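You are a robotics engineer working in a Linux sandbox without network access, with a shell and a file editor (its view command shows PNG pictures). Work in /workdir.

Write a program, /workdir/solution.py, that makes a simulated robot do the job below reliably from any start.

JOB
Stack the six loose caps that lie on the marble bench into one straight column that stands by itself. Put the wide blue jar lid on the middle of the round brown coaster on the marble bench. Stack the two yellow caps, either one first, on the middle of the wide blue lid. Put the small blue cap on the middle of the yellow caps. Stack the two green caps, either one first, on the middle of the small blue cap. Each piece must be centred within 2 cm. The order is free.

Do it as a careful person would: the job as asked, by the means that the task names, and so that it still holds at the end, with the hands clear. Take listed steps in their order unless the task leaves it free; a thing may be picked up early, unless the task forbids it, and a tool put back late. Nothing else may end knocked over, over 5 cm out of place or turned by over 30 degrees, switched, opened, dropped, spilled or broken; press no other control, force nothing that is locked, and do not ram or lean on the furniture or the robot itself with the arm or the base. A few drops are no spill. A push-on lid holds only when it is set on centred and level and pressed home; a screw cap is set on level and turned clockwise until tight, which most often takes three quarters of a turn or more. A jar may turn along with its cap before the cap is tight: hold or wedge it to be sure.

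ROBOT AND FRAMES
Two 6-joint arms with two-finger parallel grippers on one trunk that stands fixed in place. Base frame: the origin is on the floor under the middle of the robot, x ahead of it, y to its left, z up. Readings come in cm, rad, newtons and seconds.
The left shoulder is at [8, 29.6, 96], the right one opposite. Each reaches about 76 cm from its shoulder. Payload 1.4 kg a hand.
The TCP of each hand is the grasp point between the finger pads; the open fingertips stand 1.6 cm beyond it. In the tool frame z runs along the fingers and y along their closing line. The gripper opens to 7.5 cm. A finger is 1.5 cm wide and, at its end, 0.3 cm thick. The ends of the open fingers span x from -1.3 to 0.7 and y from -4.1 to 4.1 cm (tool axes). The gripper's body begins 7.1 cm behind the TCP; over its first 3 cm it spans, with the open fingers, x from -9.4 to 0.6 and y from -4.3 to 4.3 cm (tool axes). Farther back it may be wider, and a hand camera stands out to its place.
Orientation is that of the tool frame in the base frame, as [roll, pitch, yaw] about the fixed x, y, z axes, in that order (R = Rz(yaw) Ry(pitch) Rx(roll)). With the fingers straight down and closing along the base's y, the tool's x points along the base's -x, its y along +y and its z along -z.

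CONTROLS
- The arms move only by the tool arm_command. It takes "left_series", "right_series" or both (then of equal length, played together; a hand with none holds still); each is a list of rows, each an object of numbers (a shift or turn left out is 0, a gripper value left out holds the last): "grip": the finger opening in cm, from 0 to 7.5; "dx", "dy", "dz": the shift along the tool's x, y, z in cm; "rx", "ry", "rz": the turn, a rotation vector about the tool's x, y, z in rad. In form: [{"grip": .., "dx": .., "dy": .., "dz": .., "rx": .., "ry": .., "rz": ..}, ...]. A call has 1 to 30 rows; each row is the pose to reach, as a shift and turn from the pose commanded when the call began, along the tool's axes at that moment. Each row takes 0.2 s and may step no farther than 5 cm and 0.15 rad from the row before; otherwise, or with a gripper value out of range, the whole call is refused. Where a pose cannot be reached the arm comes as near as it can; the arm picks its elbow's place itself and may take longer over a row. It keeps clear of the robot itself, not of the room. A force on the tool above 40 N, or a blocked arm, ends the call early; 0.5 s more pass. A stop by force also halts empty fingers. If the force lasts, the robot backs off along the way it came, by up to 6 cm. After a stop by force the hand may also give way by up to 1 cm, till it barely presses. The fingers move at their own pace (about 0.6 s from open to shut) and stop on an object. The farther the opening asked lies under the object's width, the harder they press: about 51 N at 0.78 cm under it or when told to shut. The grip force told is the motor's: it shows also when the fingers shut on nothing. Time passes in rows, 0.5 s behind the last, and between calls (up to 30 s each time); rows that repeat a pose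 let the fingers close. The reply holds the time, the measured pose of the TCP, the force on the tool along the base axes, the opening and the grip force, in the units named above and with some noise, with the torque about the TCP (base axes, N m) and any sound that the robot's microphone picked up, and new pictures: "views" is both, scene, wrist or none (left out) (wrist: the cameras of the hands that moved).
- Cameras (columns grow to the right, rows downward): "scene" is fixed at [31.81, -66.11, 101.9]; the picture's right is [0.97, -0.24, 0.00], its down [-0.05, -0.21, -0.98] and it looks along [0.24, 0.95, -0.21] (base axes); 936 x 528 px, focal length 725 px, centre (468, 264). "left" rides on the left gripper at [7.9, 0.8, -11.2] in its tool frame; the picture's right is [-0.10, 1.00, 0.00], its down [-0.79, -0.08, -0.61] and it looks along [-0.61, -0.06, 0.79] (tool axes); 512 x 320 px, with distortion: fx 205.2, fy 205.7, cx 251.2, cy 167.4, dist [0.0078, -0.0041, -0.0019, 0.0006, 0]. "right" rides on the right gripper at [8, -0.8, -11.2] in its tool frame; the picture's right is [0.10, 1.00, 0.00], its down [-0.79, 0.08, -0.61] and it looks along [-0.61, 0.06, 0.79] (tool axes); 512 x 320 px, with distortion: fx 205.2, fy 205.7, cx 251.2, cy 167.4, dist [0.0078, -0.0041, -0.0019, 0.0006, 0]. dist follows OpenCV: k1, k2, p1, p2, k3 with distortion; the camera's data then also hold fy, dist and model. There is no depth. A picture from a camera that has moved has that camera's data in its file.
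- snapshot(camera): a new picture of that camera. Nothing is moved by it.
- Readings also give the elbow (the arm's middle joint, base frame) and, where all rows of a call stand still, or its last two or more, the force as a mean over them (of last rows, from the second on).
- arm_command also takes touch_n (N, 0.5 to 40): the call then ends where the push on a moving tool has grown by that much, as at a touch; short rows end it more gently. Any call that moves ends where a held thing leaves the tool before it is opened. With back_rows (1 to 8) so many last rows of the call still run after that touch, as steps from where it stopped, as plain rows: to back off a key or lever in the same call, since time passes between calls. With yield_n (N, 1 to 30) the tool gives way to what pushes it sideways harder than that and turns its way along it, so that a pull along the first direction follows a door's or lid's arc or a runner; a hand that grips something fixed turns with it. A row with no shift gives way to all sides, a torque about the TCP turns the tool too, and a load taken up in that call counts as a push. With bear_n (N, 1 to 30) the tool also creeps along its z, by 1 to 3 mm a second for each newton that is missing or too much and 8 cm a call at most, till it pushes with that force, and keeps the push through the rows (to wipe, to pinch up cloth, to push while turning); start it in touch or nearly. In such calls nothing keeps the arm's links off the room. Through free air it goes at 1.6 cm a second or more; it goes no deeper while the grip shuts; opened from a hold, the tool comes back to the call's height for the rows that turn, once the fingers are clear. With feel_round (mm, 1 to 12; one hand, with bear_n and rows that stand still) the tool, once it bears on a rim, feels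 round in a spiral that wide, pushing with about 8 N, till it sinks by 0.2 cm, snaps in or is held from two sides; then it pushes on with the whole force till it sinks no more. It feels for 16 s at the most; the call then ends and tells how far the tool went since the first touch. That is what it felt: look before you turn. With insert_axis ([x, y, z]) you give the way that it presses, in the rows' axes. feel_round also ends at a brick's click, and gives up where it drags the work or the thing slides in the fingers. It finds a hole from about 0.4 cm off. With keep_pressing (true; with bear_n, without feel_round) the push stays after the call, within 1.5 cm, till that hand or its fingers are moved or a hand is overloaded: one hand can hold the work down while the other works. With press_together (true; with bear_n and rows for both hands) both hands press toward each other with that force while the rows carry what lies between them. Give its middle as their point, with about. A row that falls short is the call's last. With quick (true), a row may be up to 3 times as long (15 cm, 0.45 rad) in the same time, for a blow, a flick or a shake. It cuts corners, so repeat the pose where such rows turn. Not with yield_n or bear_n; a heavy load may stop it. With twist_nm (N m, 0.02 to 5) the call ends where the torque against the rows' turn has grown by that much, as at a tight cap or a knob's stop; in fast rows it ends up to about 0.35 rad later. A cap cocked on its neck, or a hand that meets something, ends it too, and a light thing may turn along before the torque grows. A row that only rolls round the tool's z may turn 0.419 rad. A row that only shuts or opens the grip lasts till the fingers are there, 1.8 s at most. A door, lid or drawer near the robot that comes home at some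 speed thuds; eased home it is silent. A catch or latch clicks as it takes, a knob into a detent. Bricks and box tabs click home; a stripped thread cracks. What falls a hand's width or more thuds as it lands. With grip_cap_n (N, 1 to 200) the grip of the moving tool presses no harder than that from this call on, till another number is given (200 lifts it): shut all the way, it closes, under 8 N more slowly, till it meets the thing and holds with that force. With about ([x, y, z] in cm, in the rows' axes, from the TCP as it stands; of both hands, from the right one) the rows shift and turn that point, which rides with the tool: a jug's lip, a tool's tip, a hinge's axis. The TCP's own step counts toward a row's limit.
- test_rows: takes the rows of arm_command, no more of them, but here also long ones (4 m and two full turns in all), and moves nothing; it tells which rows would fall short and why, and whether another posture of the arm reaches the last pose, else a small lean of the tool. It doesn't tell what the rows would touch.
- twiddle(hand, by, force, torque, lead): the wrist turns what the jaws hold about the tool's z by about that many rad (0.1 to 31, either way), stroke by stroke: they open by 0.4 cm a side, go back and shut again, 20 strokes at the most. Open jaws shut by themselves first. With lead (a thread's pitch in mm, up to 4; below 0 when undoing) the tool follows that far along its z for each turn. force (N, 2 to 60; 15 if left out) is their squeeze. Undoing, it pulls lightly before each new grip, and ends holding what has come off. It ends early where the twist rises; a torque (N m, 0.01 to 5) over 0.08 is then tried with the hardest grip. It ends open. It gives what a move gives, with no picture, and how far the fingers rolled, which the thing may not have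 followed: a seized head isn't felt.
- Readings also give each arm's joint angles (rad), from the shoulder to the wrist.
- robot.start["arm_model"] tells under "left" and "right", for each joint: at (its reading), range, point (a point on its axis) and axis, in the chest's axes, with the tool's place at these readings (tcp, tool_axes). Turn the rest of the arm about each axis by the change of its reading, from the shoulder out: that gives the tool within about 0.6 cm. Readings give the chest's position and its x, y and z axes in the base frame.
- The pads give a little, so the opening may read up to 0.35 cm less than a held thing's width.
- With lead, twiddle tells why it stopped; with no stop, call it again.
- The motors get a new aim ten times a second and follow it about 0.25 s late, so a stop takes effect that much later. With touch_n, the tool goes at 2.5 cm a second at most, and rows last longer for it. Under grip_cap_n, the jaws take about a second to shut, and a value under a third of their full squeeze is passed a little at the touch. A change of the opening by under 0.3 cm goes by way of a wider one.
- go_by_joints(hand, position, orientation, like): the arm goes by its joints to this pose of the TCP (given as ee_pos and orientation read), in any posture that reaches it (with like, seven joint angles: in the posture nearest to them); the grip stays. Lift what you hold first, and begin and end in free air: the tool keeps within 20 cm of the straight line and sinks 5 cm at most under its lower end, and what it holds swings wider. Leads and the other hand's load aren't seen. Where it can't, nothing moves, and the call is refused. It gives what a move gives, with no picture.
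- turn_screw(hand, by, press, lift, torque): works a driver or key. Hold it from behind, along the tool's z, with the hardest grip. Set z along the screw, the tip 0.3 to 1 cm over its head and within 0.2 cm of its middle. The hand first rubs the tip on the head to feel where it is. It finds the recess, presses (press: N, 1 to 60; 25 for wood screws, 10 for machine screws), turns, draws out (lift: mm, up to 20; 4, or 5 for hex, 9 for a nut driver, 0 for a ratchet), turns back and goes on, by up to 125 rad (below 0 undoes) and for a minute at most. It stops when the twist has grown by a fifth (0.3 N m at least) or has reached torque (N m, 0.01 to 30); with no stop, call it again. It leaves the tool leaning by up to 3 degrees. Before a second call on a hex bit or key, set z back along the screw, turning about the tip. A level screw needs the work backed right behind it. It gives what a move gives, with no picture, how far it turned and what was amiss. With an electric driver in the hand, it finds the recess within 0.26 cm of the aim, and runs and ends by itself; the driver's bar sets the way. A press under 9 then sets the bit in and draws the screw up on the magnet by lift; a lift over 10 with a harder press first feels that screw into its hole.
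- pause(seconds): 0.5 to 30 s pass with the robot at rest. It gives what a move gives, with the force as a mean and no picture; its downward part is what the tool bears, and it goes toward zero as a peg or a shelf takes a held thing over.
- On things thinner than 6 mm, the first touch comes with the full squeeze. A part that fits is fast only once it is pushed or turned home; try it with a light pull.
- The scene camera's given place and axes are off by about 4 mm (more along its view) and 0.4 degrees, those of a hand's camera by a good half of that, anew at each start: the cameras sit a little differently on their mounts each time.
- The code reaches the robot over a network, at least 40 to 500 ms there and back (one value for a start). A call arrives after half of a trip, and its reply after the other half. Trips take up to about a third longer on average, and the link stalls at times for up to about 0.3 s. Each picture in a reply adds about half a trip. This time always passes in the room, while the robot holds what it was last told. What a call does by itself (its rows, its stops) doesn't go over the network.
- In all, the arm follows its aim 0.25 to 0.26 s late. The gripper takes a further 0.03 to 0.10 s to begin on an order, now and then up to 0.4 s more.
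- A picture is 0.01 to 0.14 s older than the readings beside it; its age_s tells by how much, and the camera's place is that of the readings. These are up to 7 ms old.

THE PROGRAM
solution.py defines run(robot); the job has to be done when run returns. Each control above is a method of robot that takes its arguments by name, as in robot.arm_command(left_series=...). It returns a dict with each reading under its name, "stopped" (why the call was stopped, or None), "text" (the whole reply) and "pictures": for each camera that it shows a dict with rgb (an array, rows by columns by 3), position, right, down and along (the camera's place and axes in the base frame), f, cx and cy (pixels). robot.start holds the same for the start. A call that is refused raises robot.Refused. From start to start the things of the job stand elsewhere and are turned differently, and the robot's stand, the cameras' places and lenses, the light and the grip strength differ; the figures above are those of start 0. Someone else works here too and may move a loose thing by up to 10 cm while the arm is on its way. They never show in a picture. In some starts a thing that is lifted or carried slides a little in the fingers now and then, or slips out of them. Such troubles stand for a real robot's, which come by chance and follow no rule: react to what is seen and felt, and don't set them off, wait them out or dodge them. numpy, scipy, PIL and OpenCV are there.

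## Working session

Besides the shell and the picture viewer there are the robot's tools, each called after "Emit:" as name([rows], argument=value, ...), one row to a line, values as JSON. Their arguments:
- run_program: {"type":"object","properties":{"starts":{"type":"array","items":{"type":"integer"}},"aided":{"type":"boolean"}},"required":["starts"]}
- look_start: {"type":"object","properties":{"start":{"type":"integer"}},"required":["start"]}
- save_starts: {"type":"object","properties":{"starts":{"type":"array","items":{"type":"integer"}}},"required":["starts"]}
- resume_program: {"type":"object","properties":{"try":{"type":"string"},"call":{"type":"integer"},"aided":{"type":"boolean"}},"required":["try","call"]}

Start 0 reads:
time_s: 0.0
left_ee_pos: [37.07, 23.73, 94.41]
left_orientation: [3.14, 0.014, 3.142]
left_ft_force: [0.1, 0.9, 0.3]
left_torque: [0.03, -0.01, -0.02]
left_grip_width: 7.51
left_finger_force: 0.0
left_joint angles: [0.176, 0.333, 0.0, 1.576, 1.22, 1.576, 0.178]
left_elbow: [16.49, 28.11, 121.0]
right_ee_pos: [31.24, -11.77, 95.27]
right_orientation: [3.133, 0.0, 3.141]
right_ft_force: [0.4, -0.6, 0.0]
right_torque: [-0.05, 0.0, -0.02]
right_grip_width: 7.51
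right_finger_force: 0.2
right_joint angles: [0.548, 0.29, 0.0, 1.602, 1.246, 1.564, 0.548]
right_elbow: [14.08, -24.99, 121.31]
chest position: [-0.01, -0.0, 95.99]
chest axes: [[1.0, -0.0002, 0.0], [0.0002, 1.0, 0.0], [0.0, 0.0, 1.0]]
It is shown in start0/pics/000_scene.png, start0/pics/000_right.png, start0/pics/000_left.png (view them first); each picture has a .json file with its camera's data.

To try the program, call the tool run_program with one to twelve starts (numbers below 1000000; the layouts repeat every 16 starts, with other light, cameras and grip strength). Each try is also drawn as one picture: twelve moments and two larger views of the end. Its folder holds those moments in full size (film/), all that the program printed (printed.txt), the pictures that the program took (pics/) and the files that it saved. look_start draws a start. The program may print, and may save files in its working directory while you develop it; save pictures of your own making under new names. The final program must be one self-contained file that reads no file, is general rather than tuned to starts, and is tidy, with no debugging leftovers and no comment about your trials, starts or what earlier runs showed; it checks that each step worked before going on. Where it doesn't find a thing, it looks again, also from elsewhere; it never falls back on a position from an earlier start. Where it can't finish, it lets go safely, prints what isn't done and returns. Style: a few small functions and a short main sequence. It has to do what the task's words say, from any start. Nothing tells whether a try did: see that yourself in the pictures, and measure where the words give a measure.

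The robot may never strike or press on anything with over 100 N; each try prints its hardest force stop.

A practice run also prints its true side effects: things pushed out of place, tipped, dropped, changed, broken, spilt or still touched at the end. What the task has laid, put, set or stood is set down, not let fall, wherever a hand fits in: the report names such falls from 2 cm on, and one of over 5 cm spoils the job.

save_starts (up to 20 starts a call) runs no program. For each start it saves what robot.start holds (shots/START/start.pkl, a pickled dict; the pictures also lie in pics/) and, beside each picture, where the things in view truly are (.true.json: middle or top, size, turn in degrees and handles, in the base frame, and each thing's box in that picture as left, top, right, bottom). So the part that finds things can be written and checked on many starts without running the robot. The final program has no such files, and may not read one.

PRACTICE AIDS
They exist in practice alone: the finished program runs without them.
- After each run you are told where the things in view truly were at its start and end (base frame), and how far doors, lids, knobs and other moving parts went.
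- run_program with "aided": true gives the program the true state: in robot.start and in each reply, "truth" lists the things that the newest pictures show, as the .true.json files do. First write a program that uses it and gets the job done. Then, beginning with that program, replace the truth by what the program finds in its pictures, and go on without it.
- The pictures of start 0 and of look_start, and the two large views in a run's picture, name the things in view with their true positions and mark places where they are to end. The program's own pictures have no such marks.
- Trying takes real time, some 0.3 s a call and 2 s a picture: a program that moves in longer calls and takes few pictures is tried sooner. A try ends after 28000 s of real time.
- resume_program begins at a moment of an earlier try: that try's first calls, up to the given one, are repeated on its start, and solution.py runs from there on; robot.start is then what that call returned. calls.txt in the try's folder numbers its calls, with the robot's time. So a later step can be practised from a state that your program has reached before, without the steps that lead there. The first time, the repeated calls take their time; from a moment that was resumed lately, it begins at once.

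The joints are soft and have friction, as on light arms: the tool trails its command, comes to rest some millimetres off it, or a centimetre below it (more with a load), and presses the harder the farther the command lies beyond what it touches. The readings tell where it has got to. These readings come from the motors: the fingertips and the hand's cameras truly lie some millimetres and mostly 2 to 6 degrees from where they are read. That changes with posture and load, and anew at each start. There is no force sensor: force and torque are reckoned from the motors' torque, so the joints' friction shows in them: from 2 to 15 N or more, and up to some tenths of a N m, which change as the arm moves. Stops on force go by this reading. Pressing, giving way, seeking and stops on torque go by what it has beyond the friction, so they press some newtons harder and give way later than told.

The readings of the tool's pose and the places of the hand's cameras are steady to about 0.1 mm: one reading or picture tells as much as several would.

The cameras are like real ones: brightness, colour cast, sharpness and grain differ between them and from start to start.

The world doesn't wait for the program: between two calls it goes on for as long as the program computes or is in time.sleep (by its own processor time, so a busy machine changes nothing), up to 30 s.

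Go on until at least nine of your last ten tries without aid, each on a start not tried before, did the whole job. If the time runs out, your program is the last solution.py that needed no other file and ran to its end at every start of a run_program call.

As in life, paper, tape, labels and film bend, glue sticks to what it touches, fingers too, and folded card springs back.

```bash
cd /workdir; ls -laR . | head -50; cat start0/pics/*.json; nproc; free -g; python3 -V
```

```text
.:
total 16
drwxr-xr-x  4 agent agent 4096 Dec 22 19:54 .
drwxr-xr-x 22 root  root  4096 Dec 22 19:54 ..
drwxr-xr-x  2 agent agent 4096 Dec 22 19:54 pics
drwxr-xr-x  3 agent agent 4096 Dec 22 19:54 start0

./pics:
total 8
drwxr-xr-x 2 agent agent 4096 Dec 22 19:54 .
drwxr-xr-x 4 agent agent 4096 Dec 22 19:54 ..

./start0:
total 12
drwxr-xr-x 3 agent agent 4096 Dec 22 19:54 .
drwxr-xr-x 4 agent agent 4096 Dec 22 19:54 ..
drwxr-xr-x 2 agent agent 4096 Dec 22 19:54 pics

./start0/pics:
total 1052
drwxr-xr-x 2 agent agent   4096 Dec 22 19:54 .
drwxr-xr-x 3 agent agent   4096 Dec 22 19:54 ..
-rw-r--r-- 1 agent agent    276 Jan  1  1970 000_left.json
-rw-r--r-- 1 agent agent 215962 Jan  1  1970 000_left.png
-rw-r--r-- 1 agent agent    276 Jan  1  1970 000_right.json
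-rw-r--r-- 1 agent agent 224940 Jan  1  1970 000_right.png
-rw-r--r-- 1 agent agent    196 Jan  1  1970 000_scene.json
-rw-r--r-- 1 agent agent 610468 Jan  1  1970 000_scene.png
{"position": [29.01, 24.45, 105.47], "right": [0.0971, 0.9953, 0.0035], "down": [0.7792, -0.0781, 0.6218], "along": [0.6193, -0.0577, -0.7831], "f": 205.2, "cx": 251.2, "cy": 167.4, "fy": 205.7, "dist": [0.0078, -0.0041, -0.0019, 0.0006, 0], "model": "radial", "age_s": 0.045}{"position": [23.25, -12.59, 106.43], "right": [-0.0968, 0.9953, 0.0092], "down": [0.7866, 0.0709, 0.6135], "along": [0.6098, 0.0666, -0.7898], "f": 205.2, "cx": 251.2, "cy": 167.4, "fy": 205.7, "dist": [0.0078, -0.0041, -0.0019, 0.0006, 0], "model": "radial", "age_s": 0.042}{"position": [31.81, -66.11, 101.9], "right": [0.9703, -0.2419, 0.0], "down": [-0.0519, -0.2083, -0.9767], "along": [0.2363, 0.9477, -0.2147], "f": 725.3, "cx": 468.0, "cy": 264.0, "age_s": 0.027}2
               total        used        free      shared  buff/cache   available
Mem:               3           0           3           0           0           3
Swap:              0           0           0
Python 3.13.15
```

View /workdir/start0/pics/000_scene.png

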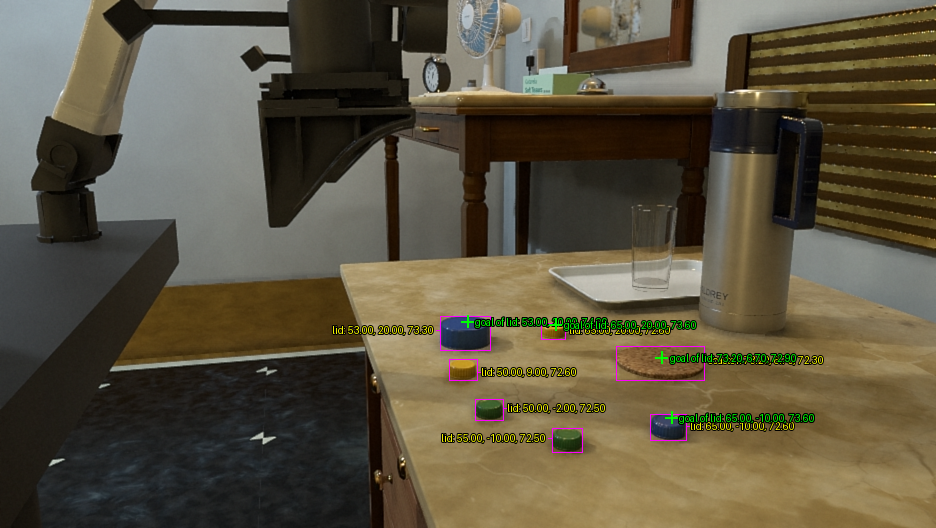

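View /workdir/start0/pics/000_right.png

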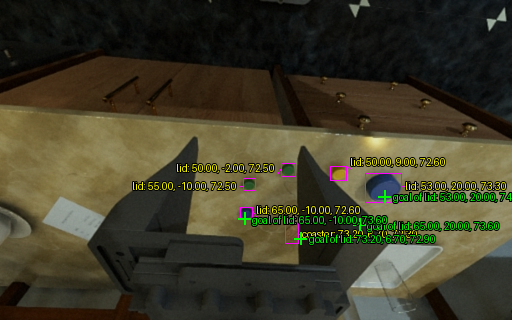

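View /workdir/start0/pics/000_left.png

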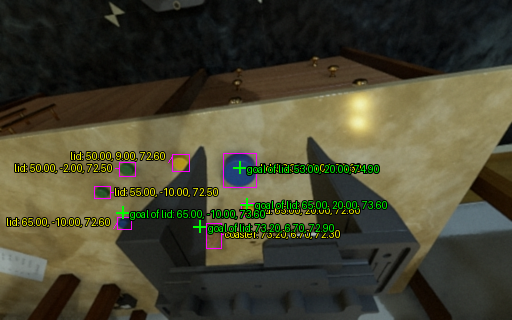

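Emit:
save_starts(starts=[0,1,2,3,4,5,6,7,8,9,10,11,12,13,14,15])

```text
shots/0: start.pkl, pics/000_scene.true.json, pics/000_right.true.json, pics/000_left.true.json
shots/1: start.pkl, pics/000_scene.true.json, pics/000_right.true.json, pics/000_left.true.json
shots/2: start.pkl, pics/000_scene.true.json, pics/000_right.true.json, pics/000_left.true.json
shots/3: start.pkl, pics/000_scene.true.json, pics/000_right.true.json, pics/000_left.true.json
shots/4: start.pkl, pics/000_scene.true.json, pics/000_right.true.json, pics/000_left.true.json
shots/5: start.pkl, pics/000_scene.true.json, pics/000_right.true.json, pics/000_left.true.json
shots/6: start.pkl, pics/000_scene.true.json, pics/000_right.true.json, pics/000_left.true.json
shots/7: start.pkl, pics/000_scene.true.json, pics/000_right.true.json, pics/000_left.true.json
shots/8: start.pkl, pics/000_scene.true.json, pics/000_right.true.json, pics/000_left.true.json
shots/9: start.pkl, pics/000_scene.true.json, pics/000_right.true.json, pics/000_left.true.json
shots/10: start.pkl, pics/000_scene.true.json, pics/000_right.true.json, pics/000_left.true.json
shots/11: start.pkl, pics/000_scene.true.json, pics/000_right.true.json, pics/000_left.true.json
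shots/12: start.pkl, pics/000_scene.true.json, pics/000_right.true.json, pics/000_left.true.json
shots/13: start.pkl, pics/000_scene.true.json, pics/000_right.true.json, pics/000_left.true.json
shots/14: start.pkl, pics/000_scene.true.json, pics/000_right.true.json, pics/000_left.true.json
shots/15: start.pkl, pics/000_scene.true.json, pics/000_right.true.json, pics/000_left.true.json
```

```bash
cd /workdir; ls -R shots/0; cat shots/0/pics/000_scene.true.json; echo; python3 -c "
import pickle,pprint
s=pickle.load(open('shots/0/start.pkl','rb'))
for k,v in s.items():
    if k=='pictures':
        for c,p in v.items(): print(c,{a:(b if a!='rgb' else b.shape) for a,b in p.items()})
    else: print(k); pprint.pprint(v,width=160)
"; pip list 2>/dev/null
```

```text
shots/0:
pics
start.pkl

shots/0/pics:
000_left.json
000_left.png
000_left.true.json
000_right.json
000_right.png
000_right.true.json
000_scene.json
000_scene.png
000_scene.true.json
{"time_s": 0.0, "things": [{"name": "lid", "centre": [53.0, 20.0, 73.3], "size": [6.6, 6.5, 2.6], "yaw": -90.0, "tilt": 0, "foot_top_z": [72.0, 74.6], "box": [440, 316, 490, 350]}, {"name": "coaster", "centre": [73.2, 6.7, 72.3], "size": [10.0, 10.0, 0.6], "yaw": 91.0, "tilt": 0, "foot_top_z": [72.0, 72.6], "box": [616, 346, 704, 380]}, {"name": "lid", "centre": [65.0, 20.0, 72.6], "size": [3.2, 3.2, 1.3], "yaw": -90.0, "tilt": 0, "foot_top_z": [72.0, 73.3], "box": [541, 323, 565, 339]}, {"name": "lid", "centre": [50.0, 9.0, 72.6], "size": [3.2, 3.2, 1.3], "yaw": -90.0, "tilt": 0, "foot_top_z": [72.0, 73.3], "box": [449, 359, 477, 380]}, {"name": "lid", "centre": [65.0, -10.0, 72.6], "size": [3.2, 3.2, 1.3], "yaw": -90.0, "tilt": 0, "foot_top_z": [72.0, 73.3], "box": [650, 414, 686, 440]}, {"name": "lid", "centre": [50.0, -2.0, 72.5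], "size": [2.7, 2.7, 1.1], "yaw": -90.0, "tilt": 0, "foot_top_z": [72.0, 73.1], "box": [475, 399, 503, 420]}, {"name": "lid", "centre": [55.0, -10.0, 72.5], "size": [2.7, 2.7, 1.1], "yaw": -90.0, "tilt": 0, "foot_top_z": [72.0, 73.1], "box": [552, 428, 582, 452]}]}
stopped
None
text
('time_s: 0.0\n'
 'left_ee_pos: [37.07, 23.73, 94.41]\n'
 'left_orientation: [3.14, 0.014, 3.142]\n'
 'left_ft_force: [0.1, 0.9, 0.3]\n'
 'left_torque: [0.03, -0.01, -0.02]\n'
 'left_grip_width: 7.51\n'
 'left_finger_force: 0.0\n'
 'left_joint angles: [0.176, 0.333, 0.0, 1.576, 1.22, 1.576, 0.178]\n'
 'left_elbow: [16.49, 28.11, 121.0]\n'
 'right_ee_pos: [31.24, -11.77, 95.27]\n'
 'right_orientation: [3.133, 0.0, 3.141]\n'
 'right_ft_force: [0.4, -0.6, 0.0]\n'
 'right_torque: [-0.05, 0.0, -0.02]\n'
 'right_grip_width: 7.51\n'
 'right_finger_force: 0.2\n'
 'right_joint angles: [0.548, 0.29, 0.0, 1.602, 1.246, 1.564, 0.548]\n'
 'right_elbow: [14.08, -24.99, 121.31]\n'
 'chest position: [-0.01, -0.0, 95.99]\n'
 'chest axes: [[1.0, -0.0002, 0.0], [0.0002, 1.0, 0.0], [0.0, 0.0, 1.0]]')
time_s
0.0
left_ee_pos
[37.07, 23.73, 94.41]
left_orientation
[3.14, 0.014, 3.142]
left_ft_force
[0.1, 0.9, 0.3]
left_torque
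[0.03, -0.01, -0.02]
left_grip_width
7.51
left_finger_force
0.0
left_joint angles
[0.176, 0.333, 0.0, 1.576, 1.22, 1.576, 0.178]
left_elbow
[16.49, 28.11, 121.0]
right_ee_pos
[31.24, -11.77, 95.27]
right_orientation
[3.133, 0.0, 3.141]
right_ft_force
[0.4, -0.6, 0.0]
right_torque
[-0.05, 0.0, -0.02]
right_grip_width
7.51
right_finger_force
0.2
right_joint angles
[0.548, 0.29, 0.0, 1.602, 1.246, 1.564, 0.548]
right_elbow
[14.08, -24.99, 121.31]
chest position
[-0.01, -0.0, 95.99]
chest axes
[[1.0, -0.0002, 0.0], [0.0002, 1.0, 0.0], [0.0, 0.0, 1.0]]
scene {'position': array([ 31.81, -66.11, 101.9 ]), 'right': array([ 0.9703, -0.2419,  0.    ]), 'down': array([-0.0519, -0.2083, -0.9767]), 'along': array([ 0.2363,  0.9477, -0.2147]), 'f': 725.3, 'cx': 468.0, 'cy': 264.0, 'age_s': 0.027, 'rgb': (528, 936, 3)}
right {'position': array([ 23.25, -12.59, 106.43]), 'right': array([-0.0968,  0.9953,  0.0092]), 'down': array([0.7866, 0.0709, 0.6135]), 'along': array([ 0.6098,  0.0666, -0.7898]), 'f': 205.2, 'cx': 251.2, 'cy': 167.4, 'fy': 205.7, 'dist': array([ 0.0078, -0.0041, -0.0019,  0.0006,  0.    ]), 'model': 'radial', 'age_s': 0.042, 'rgb': (320, 512, 3)}
left {'position': array([ 29.01,  24.45, 105.47]), 'right': array([0.0971, 0.9953, 0.0035]), 'down': array([ 0.7792, -0.0781,  0.6218]), 'along': array([ 0.6193, -0.0577, -0.7831]), 'f': 205.2, 'cx': 251.2, 'cy': 167.4, 'fy': 205.7, 'dist': array([ 0.0078, -0.0041, -0.0019,  0.0006,  0.    ]), 'model': 'radial', 'age_s': 0.045, 'rgb': (320, 512, 3)}
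arm_model
{'left': {'at': [0.1768, 0.33283, 0.0, 1.57638, 1.21981, 1.57516, 0.17733],
          'axis': [[0.0, 0.0, -1.0],
                   [0.1759, 0.9844, 0.0],
                   [0.0, 0.0, 0.0],
                   [0.1759, 0.9844, 0.0],
                   [0.1759, 0.9844, 0.0],
                   [0.9843, -0.1759, 0.0126],
                   [-0.0132, -0.0021, 0.9999]],
          'point': [[6.0, 30.0, -4.09],
                    [7.97, 29.65, 0.0],
                    [7.97, 29.65, 0.0],
                    [16.46, 28.13, 24.95],
                    [41.17, 23.71, 22.48],
                    [45.15, 23.01, 15.13],
                    [41.31, 23.71, 11.55]],
          'range': [[-2.58309, 3.01942], [-1.53589, 2.05949], [0.0, 0.0], [0.03491, 3.05433], [-1.53589, 1.53589], [0.03491, 3.10669], [-2.05949, 2.05949]],
          'slides': [False, False, False, False, False, False, False],
          'tcp': [37.08, 23.73, -1.61],
          'tool_axes': [[-0.9999, -0.0005, -0.0132], [-0.0006, 1.0, 0.0021], [0.0132, 0.0021, -0.9999]]},
 'right': {'at': [0.54821, 0.28903, 0.0, 1.60151, 1.24564, 1.56364, 0.54873],
           'axis': [[0.0, 0.0, 1.0],
                    [-0.5212, 0.8534, 0.0],
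                    [0.0, 0.0, 0.0],
                    [-0.5212, 0.8534, 0.0],
                    [-0.5212, 0.8534, 0.0],
                    [-0.8534, -0.5212, -0.0052],
                    [0.0008, 0.0088, -1.0]],
           'point': [[6.0, -30.0, -4.09],
                     [7.71, -28.96, 0.0],
                     [7.71, -28.96, 0.0],
                     [14.13, -25.03, 25.3],
                     [35.59, -11.93, 23.3],
                     [38.99, -9.85, 15.92],
                     [35.62, -11.88, 12.37]],
           'range': [[-2.58309, 3.01942], [-1.53589, 2.05949], [0.0, 0.0], [0.03491, 3.05433], [-1.53589, 1.53589], [0.03491, 3.10669], [-2.05949, 2.05949]],
           'slides': [False, False, False, False, False, False, False],
           'tcp': [31.23, -11.76, -0.74],
           'tool_axes': [[-1.0, 0.0004, -0.0008], [0.0004, 1.0, 0.0088], [0.0008, 0.0088, -1.0]]}}
```

```bash
cd /workdir; cat > tools.py <<'E'
import json,pickle,numpy as np,cv2,glob
def montage(files,out,cols=2,scale=1):
    ims=[cv2.imread(f) if isinstance(f,str) else f for f in files]
    h=max(i.shape[0] for i in ims);w=max(i.shape[1] for i in ims)
    rows=(len(ims)+cols-1)//cols
    M=np.zeros((rows*h,cols*w,3),np.uint8)
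    for k,i in enumerate(ims): M[k//cols*h:k//cols*h+i.shape[0],k%cols*w:k%cols*w+i.shape[1]]=i
    if scale!=1: M=cv2.resize(M,None,fx=scale,fy=scale,interpolation=cv2.INTER_AREA if scale<1 else cv2.INTER_CUBIC)
    cv2.imwrite(out,M)
E
mkdir -p v; python3 -c "
from tools import *
for i in range(16):
    s=pickle.load(open(f'shots/{i}/start.pkl','rb'))
    p=s['pictures']['scene']
    print(i,'cam',p['position'],p['along'],p['f'],'L',s['left_ee_pos'],'R',s['right_ee_pos'],s['chest position'], s['chest axes'][0],s['left_orientation'],s['right_orientation'])
    for t in json.load(open(f'shots/{i}/pics/000_scene.true.json'))['things']: print('   ',t['name'],t['centre'],t['size'],t['tilt'])
montage([f'shots/{i}/pics/000_scene.png' for i in range(8)],'v/a.png',2,0.85)
montage([f'shots/{i}/pics/000_scene.png' for i in range(8,16)],'v/b.png',2,0.85)
"
```

```text
0 cam [ 31.81 -66.11 101.9 ] [ 0.2363  0.9477 -0.2147] 725.3 L [37.07, 23.73, 94.41] R [31.24, -11.77, 95.27] [-0.01, -0.0, 95.99] [1.0, -0.0002, 0.0] [3.14, 0.014, 3.142] [3.133, 0.0, 3.141]
    lid [53.0, 20.0, 73.3] [6.6, 6.5, 2.6] 0
    coaster [73.2, 6.7, 72.3] [10.0, 10.0, 0.6] 0
    lid [65.0, 20.0, 72.6] [3.2, 3.2, 1.3] 0
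    lid [50.0, 9.0, 72.6] [3.2, 3.2, 1.3] 0
    lid [65.0, -10.0, 72.6] [3.2, 3.2, 1.3] 0
    lid [50.0, -2.0, 72.5] [2.7, 2.7, 1.1] 0
    lid [55.0, -10.0, 72.5] [2.7, 2.7, 1.1] 0
1 cam [ 93.39  87.47 121.55] [-0.5627 -0.733  -0.3822] 725.3 L [30.61, 54.44, 95.75] R [32.44, -8.05, 93.45] [-0.0, -0.0, 95.97] [1.0, -0.0002, 0.0] [3.126, 0.0, -3.14] [-3.141, 0.007, -3.138]
    lid [53.0, 20.0, 73.3] [6.6, 6.5, 2.6] 0
    coaster [69.7, 7.5, 72.3] [10.0, 10.0, 0.6] 0
    lid [65.0, 20.0, 72.6] [3.2, 3.2, 1.3] 0
    lid [50.0, 9.0, 72.6] [3.2, 3.2, 1.3] 0
    lid [65.0, -10.0, 72.6] [3.2, 3.2, 1.3] 0
    lid [50.0, -2.0, 72.5] [2.7, 2.7, 1.1] 0
    lid [55.0, -10.0, 72.5] [2.7, 2.7, 1.1] 0
2 cam [ 84.37  84.36 120.52] [-0.521  -0.76   -0.3886] 725.3 L [24.93, 48.12, 99.85] R [36.5, -14.89, 94.52] [-0.01, -0.0, 96.0] [1.0, -0.0002, 0.0] [3.126, -0.002, -3.141] [3.134, 0.0, -3.14]
    lid [48.0, 20.0, 73.3] [6.6, 6.5, 2.6] 0
    coaster [65.7, 4.3, 72.3] [10.0, 10.0, 0.6] 0
    lid [60.0, 20.0, 72.6] [3.2, 3.2, 1.3] 0
    lid [45.0, 9.0, 72.6] [3.2, 3.2, 1.3] 0
    lid [60.0, -10.0, 72.6] [3.2, 3.2, 1.3] 0
    lid [45.0, -2.0, 72.5] [2.7, 2.7, 1.1] 0
    lid [50.0, -10.0, 72.5] [2.7, 2.7, 1.1] 0
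3 cam [ 48.36 -67.12 103.99] [-0.0681  0.9571 -0.2816] 725.3 L [32.94, 51.92, 94.79] R [36.91, -13.91, 90.33] [0.0, 0.02, 95.99] [1.0, -0.0002, 0.0] [3.126, 0.0, -3.138] [3.133, 0.004, -3.14]
    lid [48.0, 15.0, 73.3] [6.6, 6.5, 2.6] 0
    coaster [60.4, -2.9, 72.3] [10.0, 10.0, 0.6] 0
    lid [60.0, 15.0, 72.6] [3.2, 3.2, 1.3] 0
    lid [45.0, 4.0, 72.6] [3.2, 3.2, 1.3] 0
    lid [60.0, -15.0, 72.6] [3.2, 3.2, 1.3] 0
    lid [45.0, -7.0, 72.5] [2.7, 2.7, 1.1] 0
    lid [50.0, -15.0, 72.5] [2.7, 2.7, 1.1] 0
4 cam [ -1.32 -52.52 105.15] [ 0.5861  0.7699 -0.2525] 725.3 L [26.19, 46.17, 101.25] R [30.39, -13.7, 97.28] [-0.01, -0.0, 96.0] [1.0, -0.0002, 0.0] [3.129, 0.002, 3.138] [3.131, 0.002, -3.141]
    lid [48.0, 15.0, 73.3] [6.6, 6.5, 2.6] 0
    coaster [68.1, 3.7, 72.3] [10.0, 10.0, 0.6] 0
    lid [60.0, 15.0, 72.6] [3.2, 3.2, 1.3] 0
    lid [45.0, 4.0, 72.6] [3.2, 3.2, 1.3] 0
    lid [60.0, -15.0, 72.6] [3.2, 3.2, 1.3] 0
    lid [45.0, -7.0, 72.5] [2.7, 2.7, 1.1] 0
    lid [50.0, -15.0, 72.5] [2.7, 2.7, 1.1] 0
5 cam [102.23 -42.31 113.98] [-0.7244  0.5483 -0.4179] 648.7 L [26.36, 45.96, 100.75] R [36.89, -13.99, 93.28] [-0.0, 0.01, 96.01] [1.0, -0.0002, 0.0] [3.128, -0.002, -3.138] [3.133, 0.003, 3.141]
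    lid [48.0, 15.0, 73.3] [6.6, 6.5, 2.6] 0
    coaster [65.6, -1.1, 72.3] [10.0, 10.0, 0.6] 0
    lid [60.0, 15.0, 72.6] [3.2, 3.2, 1.3] 0
    lid [45.0, 4.0, 72.6] [3.2, 3.2, 1.3] 0
    lid [60.0, -15.0, 72.6] [3.2, 3.2, 1.3] 0
    lid [45.0, -7.0, 72.5] [2.7, 2.7, 1.1] 0
    lid [50.0, -15.0, 72.5] [2.7, 2.7, 1.1] 0
6 cam [ 62.88 -71.41 114.21] [-0.2049  0.8989 -0.3874] 725.3 L [37.19, 13.63, 90.36] R [30.67, -13.03, 99.76] [-0.01, 0.0, 95.98] [1.0, -0.0002, 0.0] [3.138, 0.009, 3.14] [3.134, 0.002, -3.141]
    lid [48.0, 15.0, 73.3] [6.6, 6.5, 2.6] 0
    coaster [69.1, -3.6, 72.3] [10.0, 10.0, 0.6] 0
    lid [60.0, 15.0, 72.6] [3.2, 3.2, 1.3] 0
    lid [45.0, 4.0, 72.6] [3.2, 3.2, 1.3] 0
    lid [60.0, -15.0, 72.6] [3.2, 3.2, 1.3] 0
    lid [45.0, -7.0, 72.5] [2.7, 2.7, 1.1] 0
    lid [50.0, -15.0, 72.5] [2.7, 2.7, 1.1] 0Traceback (most recent call last):
  File "<string>", line 7, in <module>
    for t in json.load(open(f'shots/{i}/pics/000_scene.true.json'))['things']: print('   ',t['name'],t['centre'],t['size'],t['tilt'])
                                                                                                                 ~^^^^^^^^
KeyError: 'size'
```

View /workdir/v/a.png

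```text
The path /workdir/v/a.png does not exist. Please provide a valid path.
```

View /workdir/v/b.png

```text
The path /workdir/v/b.png does not exist. Please provide a valid path.
```

```bash
cd /workdir; python3 -c "
from tools import *
for i in range(7,16):
    s=pickle.load(open(f'shots/{i}/start.pkl','rb'))
    p=s['pictures']['scene']
    print(i,'cam',p['position'],p['along'],p['f'],'L',s['left_ee_pos'],'R',s['right_ee_pos'])
    for t in json.load(open(f'shots/{i}/pics/000_scene.true.json'))['things']: print('   ',t['name'],t.get('centre'),t.get('size',t))
montage([f'shots/{i}/pics/000_scene.png' for i in range(8)],'v/a.png',2,0.85)
montage([f'shots/{i}/pics/000_scene.png' for i in range(8,16)],'v/b.png',2,0.85)
"
```

```text
7 cam [  60.68 -104.26  115.66] [-0.1191  0.9513 -0.2842] 725.3 L [27.9, 44.27, 95.14] R [35.73, -16.55, 93.62]
    lid [48.0, 10.0, 73.3] [6.6, 6.5, 2.6]
    coaster [68.9, -5.7, 72.3] [10.0, 10.0, 0.6]
    lid [60.0, 10.0, 72.6] [3.2, 3.2, 1.3]
    lid [45.0, -1.0, 72.6] [3.2, 3.2, 1.3]
    lid [60.0, -20.0, 72.6] [3.2, 3.2, 1.3]
    lid [45.0, -12.0, 72.5] [2.7, 2.7, 1.1]
    lid [50.0, -20.0, 72.5] [2.7, 2.7, 1.1]
8 cam [ 63.75 -66.52 107.54] [-0.3753  0.8697 -0.3207] 718.5 L [38.93, 18.38, 90.32] R [31.07, -11.76, 97.5]
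    lid [43.0, 15.0, 73.3] [6.6, 6.5, 2.6]
    coaster [52.8, -3.3, 72.3] [10.0, 10.0, 0.6]
    lid [55.0, 15.0, 72.6] [3.2, 3.2, 1.3]
    lid [40.0, 4.0, 72.6] [3.2, 3.2, 1.3]
    lid [55.0, -15.0, 72.6] [3.2, 3.2, 1.3]
    lid [40.0, -7.0, 72.5] [2.7, 2.7, 1.1]
    lid [45.0, -15.0, 72.5] [2.7, 2.7, 1.1]
    drinking glass [78.6, 33.1, 79.0] [7.1, 7.1, 13.2]
    steel flask [82.6, 12.5, 86.6] [18.0, 11.4, 29.2]
9 cam [ 19.39 -68.77 110.08] [ 0.2567  0.9093 -0.3275] 725.3 L [37.14, 13.82, 90.37] R [35.52, -17.16, 94.29]
    lid [43.0, 15.0, 73.3] [6.6, 6.5, 2.6]
    coaster [60.5, -0.1, 72.3] [10.0, 10.0, 0.6]
    lid [55.0, 15.0, 72.6] [3.2, 3.2, 1.3]
    lid [40.0, 4.0, 72.6] [3.2, 3.2, 1.3]
    lid [55.0, -15.0, 72.6] [3.2, 3.2, 1.3]
    lid [40.0, -7.0, 72.5] [2.7, 2.7, 1.1]
    lid [45.0, -15.0, 72.5] [2.7, 2.7, 1.1]
    top chest drawer [52.0, 29.8, 53.8] {'name': 'top chest drawer', 'centre': [52.0, 29.8, 53.8], 'handles': [[34.8, 44.7, 55.6], [34.8, 14.9, 55.6]], 'moves': 'slides', 'axis': [-1.0, 0.0, 0.0], 'now': 0.0, 'shut_open': [0.0, 34.3], 'box': [375, 338, 446, 523]}
10 cam [ 79.61 -59.17 119.91] [-0.4754  0.7225 -0.5019] 638.9 L [27.79, 43.97, 100.03] R [33.89, -20.22, 96.05]
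    lid [48.0, 10.0, 73.3] [6.6, 6.5, 2.6]
    coaster [60.9, -5.4, 72.3] [10.0, 10.0, 0.6]
    lid [60.0, 10.0, 72.6] [3.2, 3.2, 1.3]
    lid [45.0, -1.0, 72.6] [3.2, 3.2, 1.3]
    lid [60.0, -20.0, 72.6] [3.2, 3.2, 1.3]
    lid [45.0, -12.0, 72.5] [2.7, 2.7, 1.1]
    lid [50.0, -20.0, 72.5] [2.7, 2.7, 1.1]
11 cam [ 82.69 -59.9  108.84] [-0.5932  0.7251 -0.3497] 687.0 L [37.17, 13.64, 90.36] R [28.95, -16.49, 98.49]
    lid [43.0, 10.0, 73.3] [6.6, 6.5, 2.6]
    coaster [53.1, -3.4, 72.3] [10.0, 10.0, 0.6]
    lid [55.0, 10.0, 72.6] [3.2, 3.2, 1.3]
    lid [40.0, -1.0, 72.6] [3.2, 3.2, 1.3]
    lid [55.0, -20.0, 72.6] [3.2, 3.2, 1.3]
    lid [40.0, -12.0, 72.5] [2.7, 2.7, 1.1]
    lid [45.0, -20.0, 72.5] [2.7, 2.7, 1.1]
    top chest drawer [52.0, 24.8, 53.8] {'name': 'top chest drawer', 'centre': [52.0, 24.8, 53.8], 'handles': [[34.8, 39.7, 55.6], [34.8, 9.9, 55.6]], 'moves': 'slides', 'axis': [-1.0, 0.0, 0.0], 'now': 0.0, 'shut_open': [0.0, 34.3]}
12 cam [ 74.71 -58.5  110.74] [-0.3493  0.865  -0.3602] 709.6 L [30.77, 54.66, 90.37] R [31.13, -12.17, 94.66]
    lid [48.0, 20.0, 73.3] [6.6, 6.5, 2.6]
    coaster [70.4, 4.7, 72.3] [10.0, 10.0, 0.6]
    lid [60.0, 20.0, 72.6] [3.2, 3.2, 1.3]
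    lid [45.0, 9.0, 72.6] [3.2, 3.2, 1.3]
    lid [60.0, -10.0, 72.6] [3.2, 3.2, 1.3]
    lid [45.0, -2.0, 72.5] [2.7, 2.7, 1.1]
    lid [50.0, -10.0, 72.5] [2.7, 2.7, 1.1]
13 cam [ 83.48 -50.74 116.27] [-0.5541  0.7029 -0.446 ] 665.5 L [33.46, 21.27, 90.26] R [26.2, -7.07, 99.9]
    lid [48.0, 20.0, 73.3] [6.6, 6.5, 2.6]
    coaster [60.6, 0.3, 72.3] [10.0, 10.0, 0.6]
    lid [60.0, 20.0, 72.6] [3.2, 3.2, 1.3]
    lid [45.0, 9.0, 72.6] [3.2, 3.2, 1.3]
    lid [60.0, -10.0, 72.6] [3.2, 3.2, 1.3]
    lid [45.0, -2.0, 72.5] [2.7, 2.7, 1.1]
    lid [50.0, -10.0, 72.5] [2.7, 2.7, 1.1]
14 cam [ 90.89 -60.11 117.67] [-0.5399  0.7003 -0.4671] 644.4 L [27.67, 44.23, 95.86] R [29.24, -16.12, 102.33]
    lid [53.0, 10.0, 73.3] [6.6, 6.5, 2.6]
    coaster [72.2, -8.4, 72.3] [10.0, 10.0, 0.6]
    lid [65.0, 10.0, 72.6] [3.2, 3.2, 1.3]
    lid [50.0, -1.0, 72.6] [3.2, 3.2, 1.3]
    lid [65.0, -20.0, 72.6] [3.2, 3.2, 1.3]
    lid [50.0, -12.0, 72.5] [2.7, 2.7, 1.1]
    lid [55.0, -20.0, 72.5] [2.7, 2.7, 1.1]
15 cam [ 78.57 -56.47 107.9 ] [-0.5646  0.7505 -0.3435] 675.1 L [26.39, 45.79, 99.31] R [29.9, -14.74, 97.67]
    lid [43.0, 15.0, 73.3] [6.6, 6.5, 2.6]
    coaster [53.8, -2.0, 72.3] [10.0, 10.0, 0.6]
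    lid [55.0, 15.0, 72.6] [3.2, 3.2, 1.3]
    lid [40.0, 4.0, 72.6] [3.2, 3.2, 1.3]
    lid [55.0, -15.0, 72.6] [3.2, 3.2, 1.3]
    lid [40.0, -7.0, 72.5] [2.7, 2.7, 1.1]
    lid [45.0, -15.0, 72.5] [2.7, 2.7, 1.1]
```

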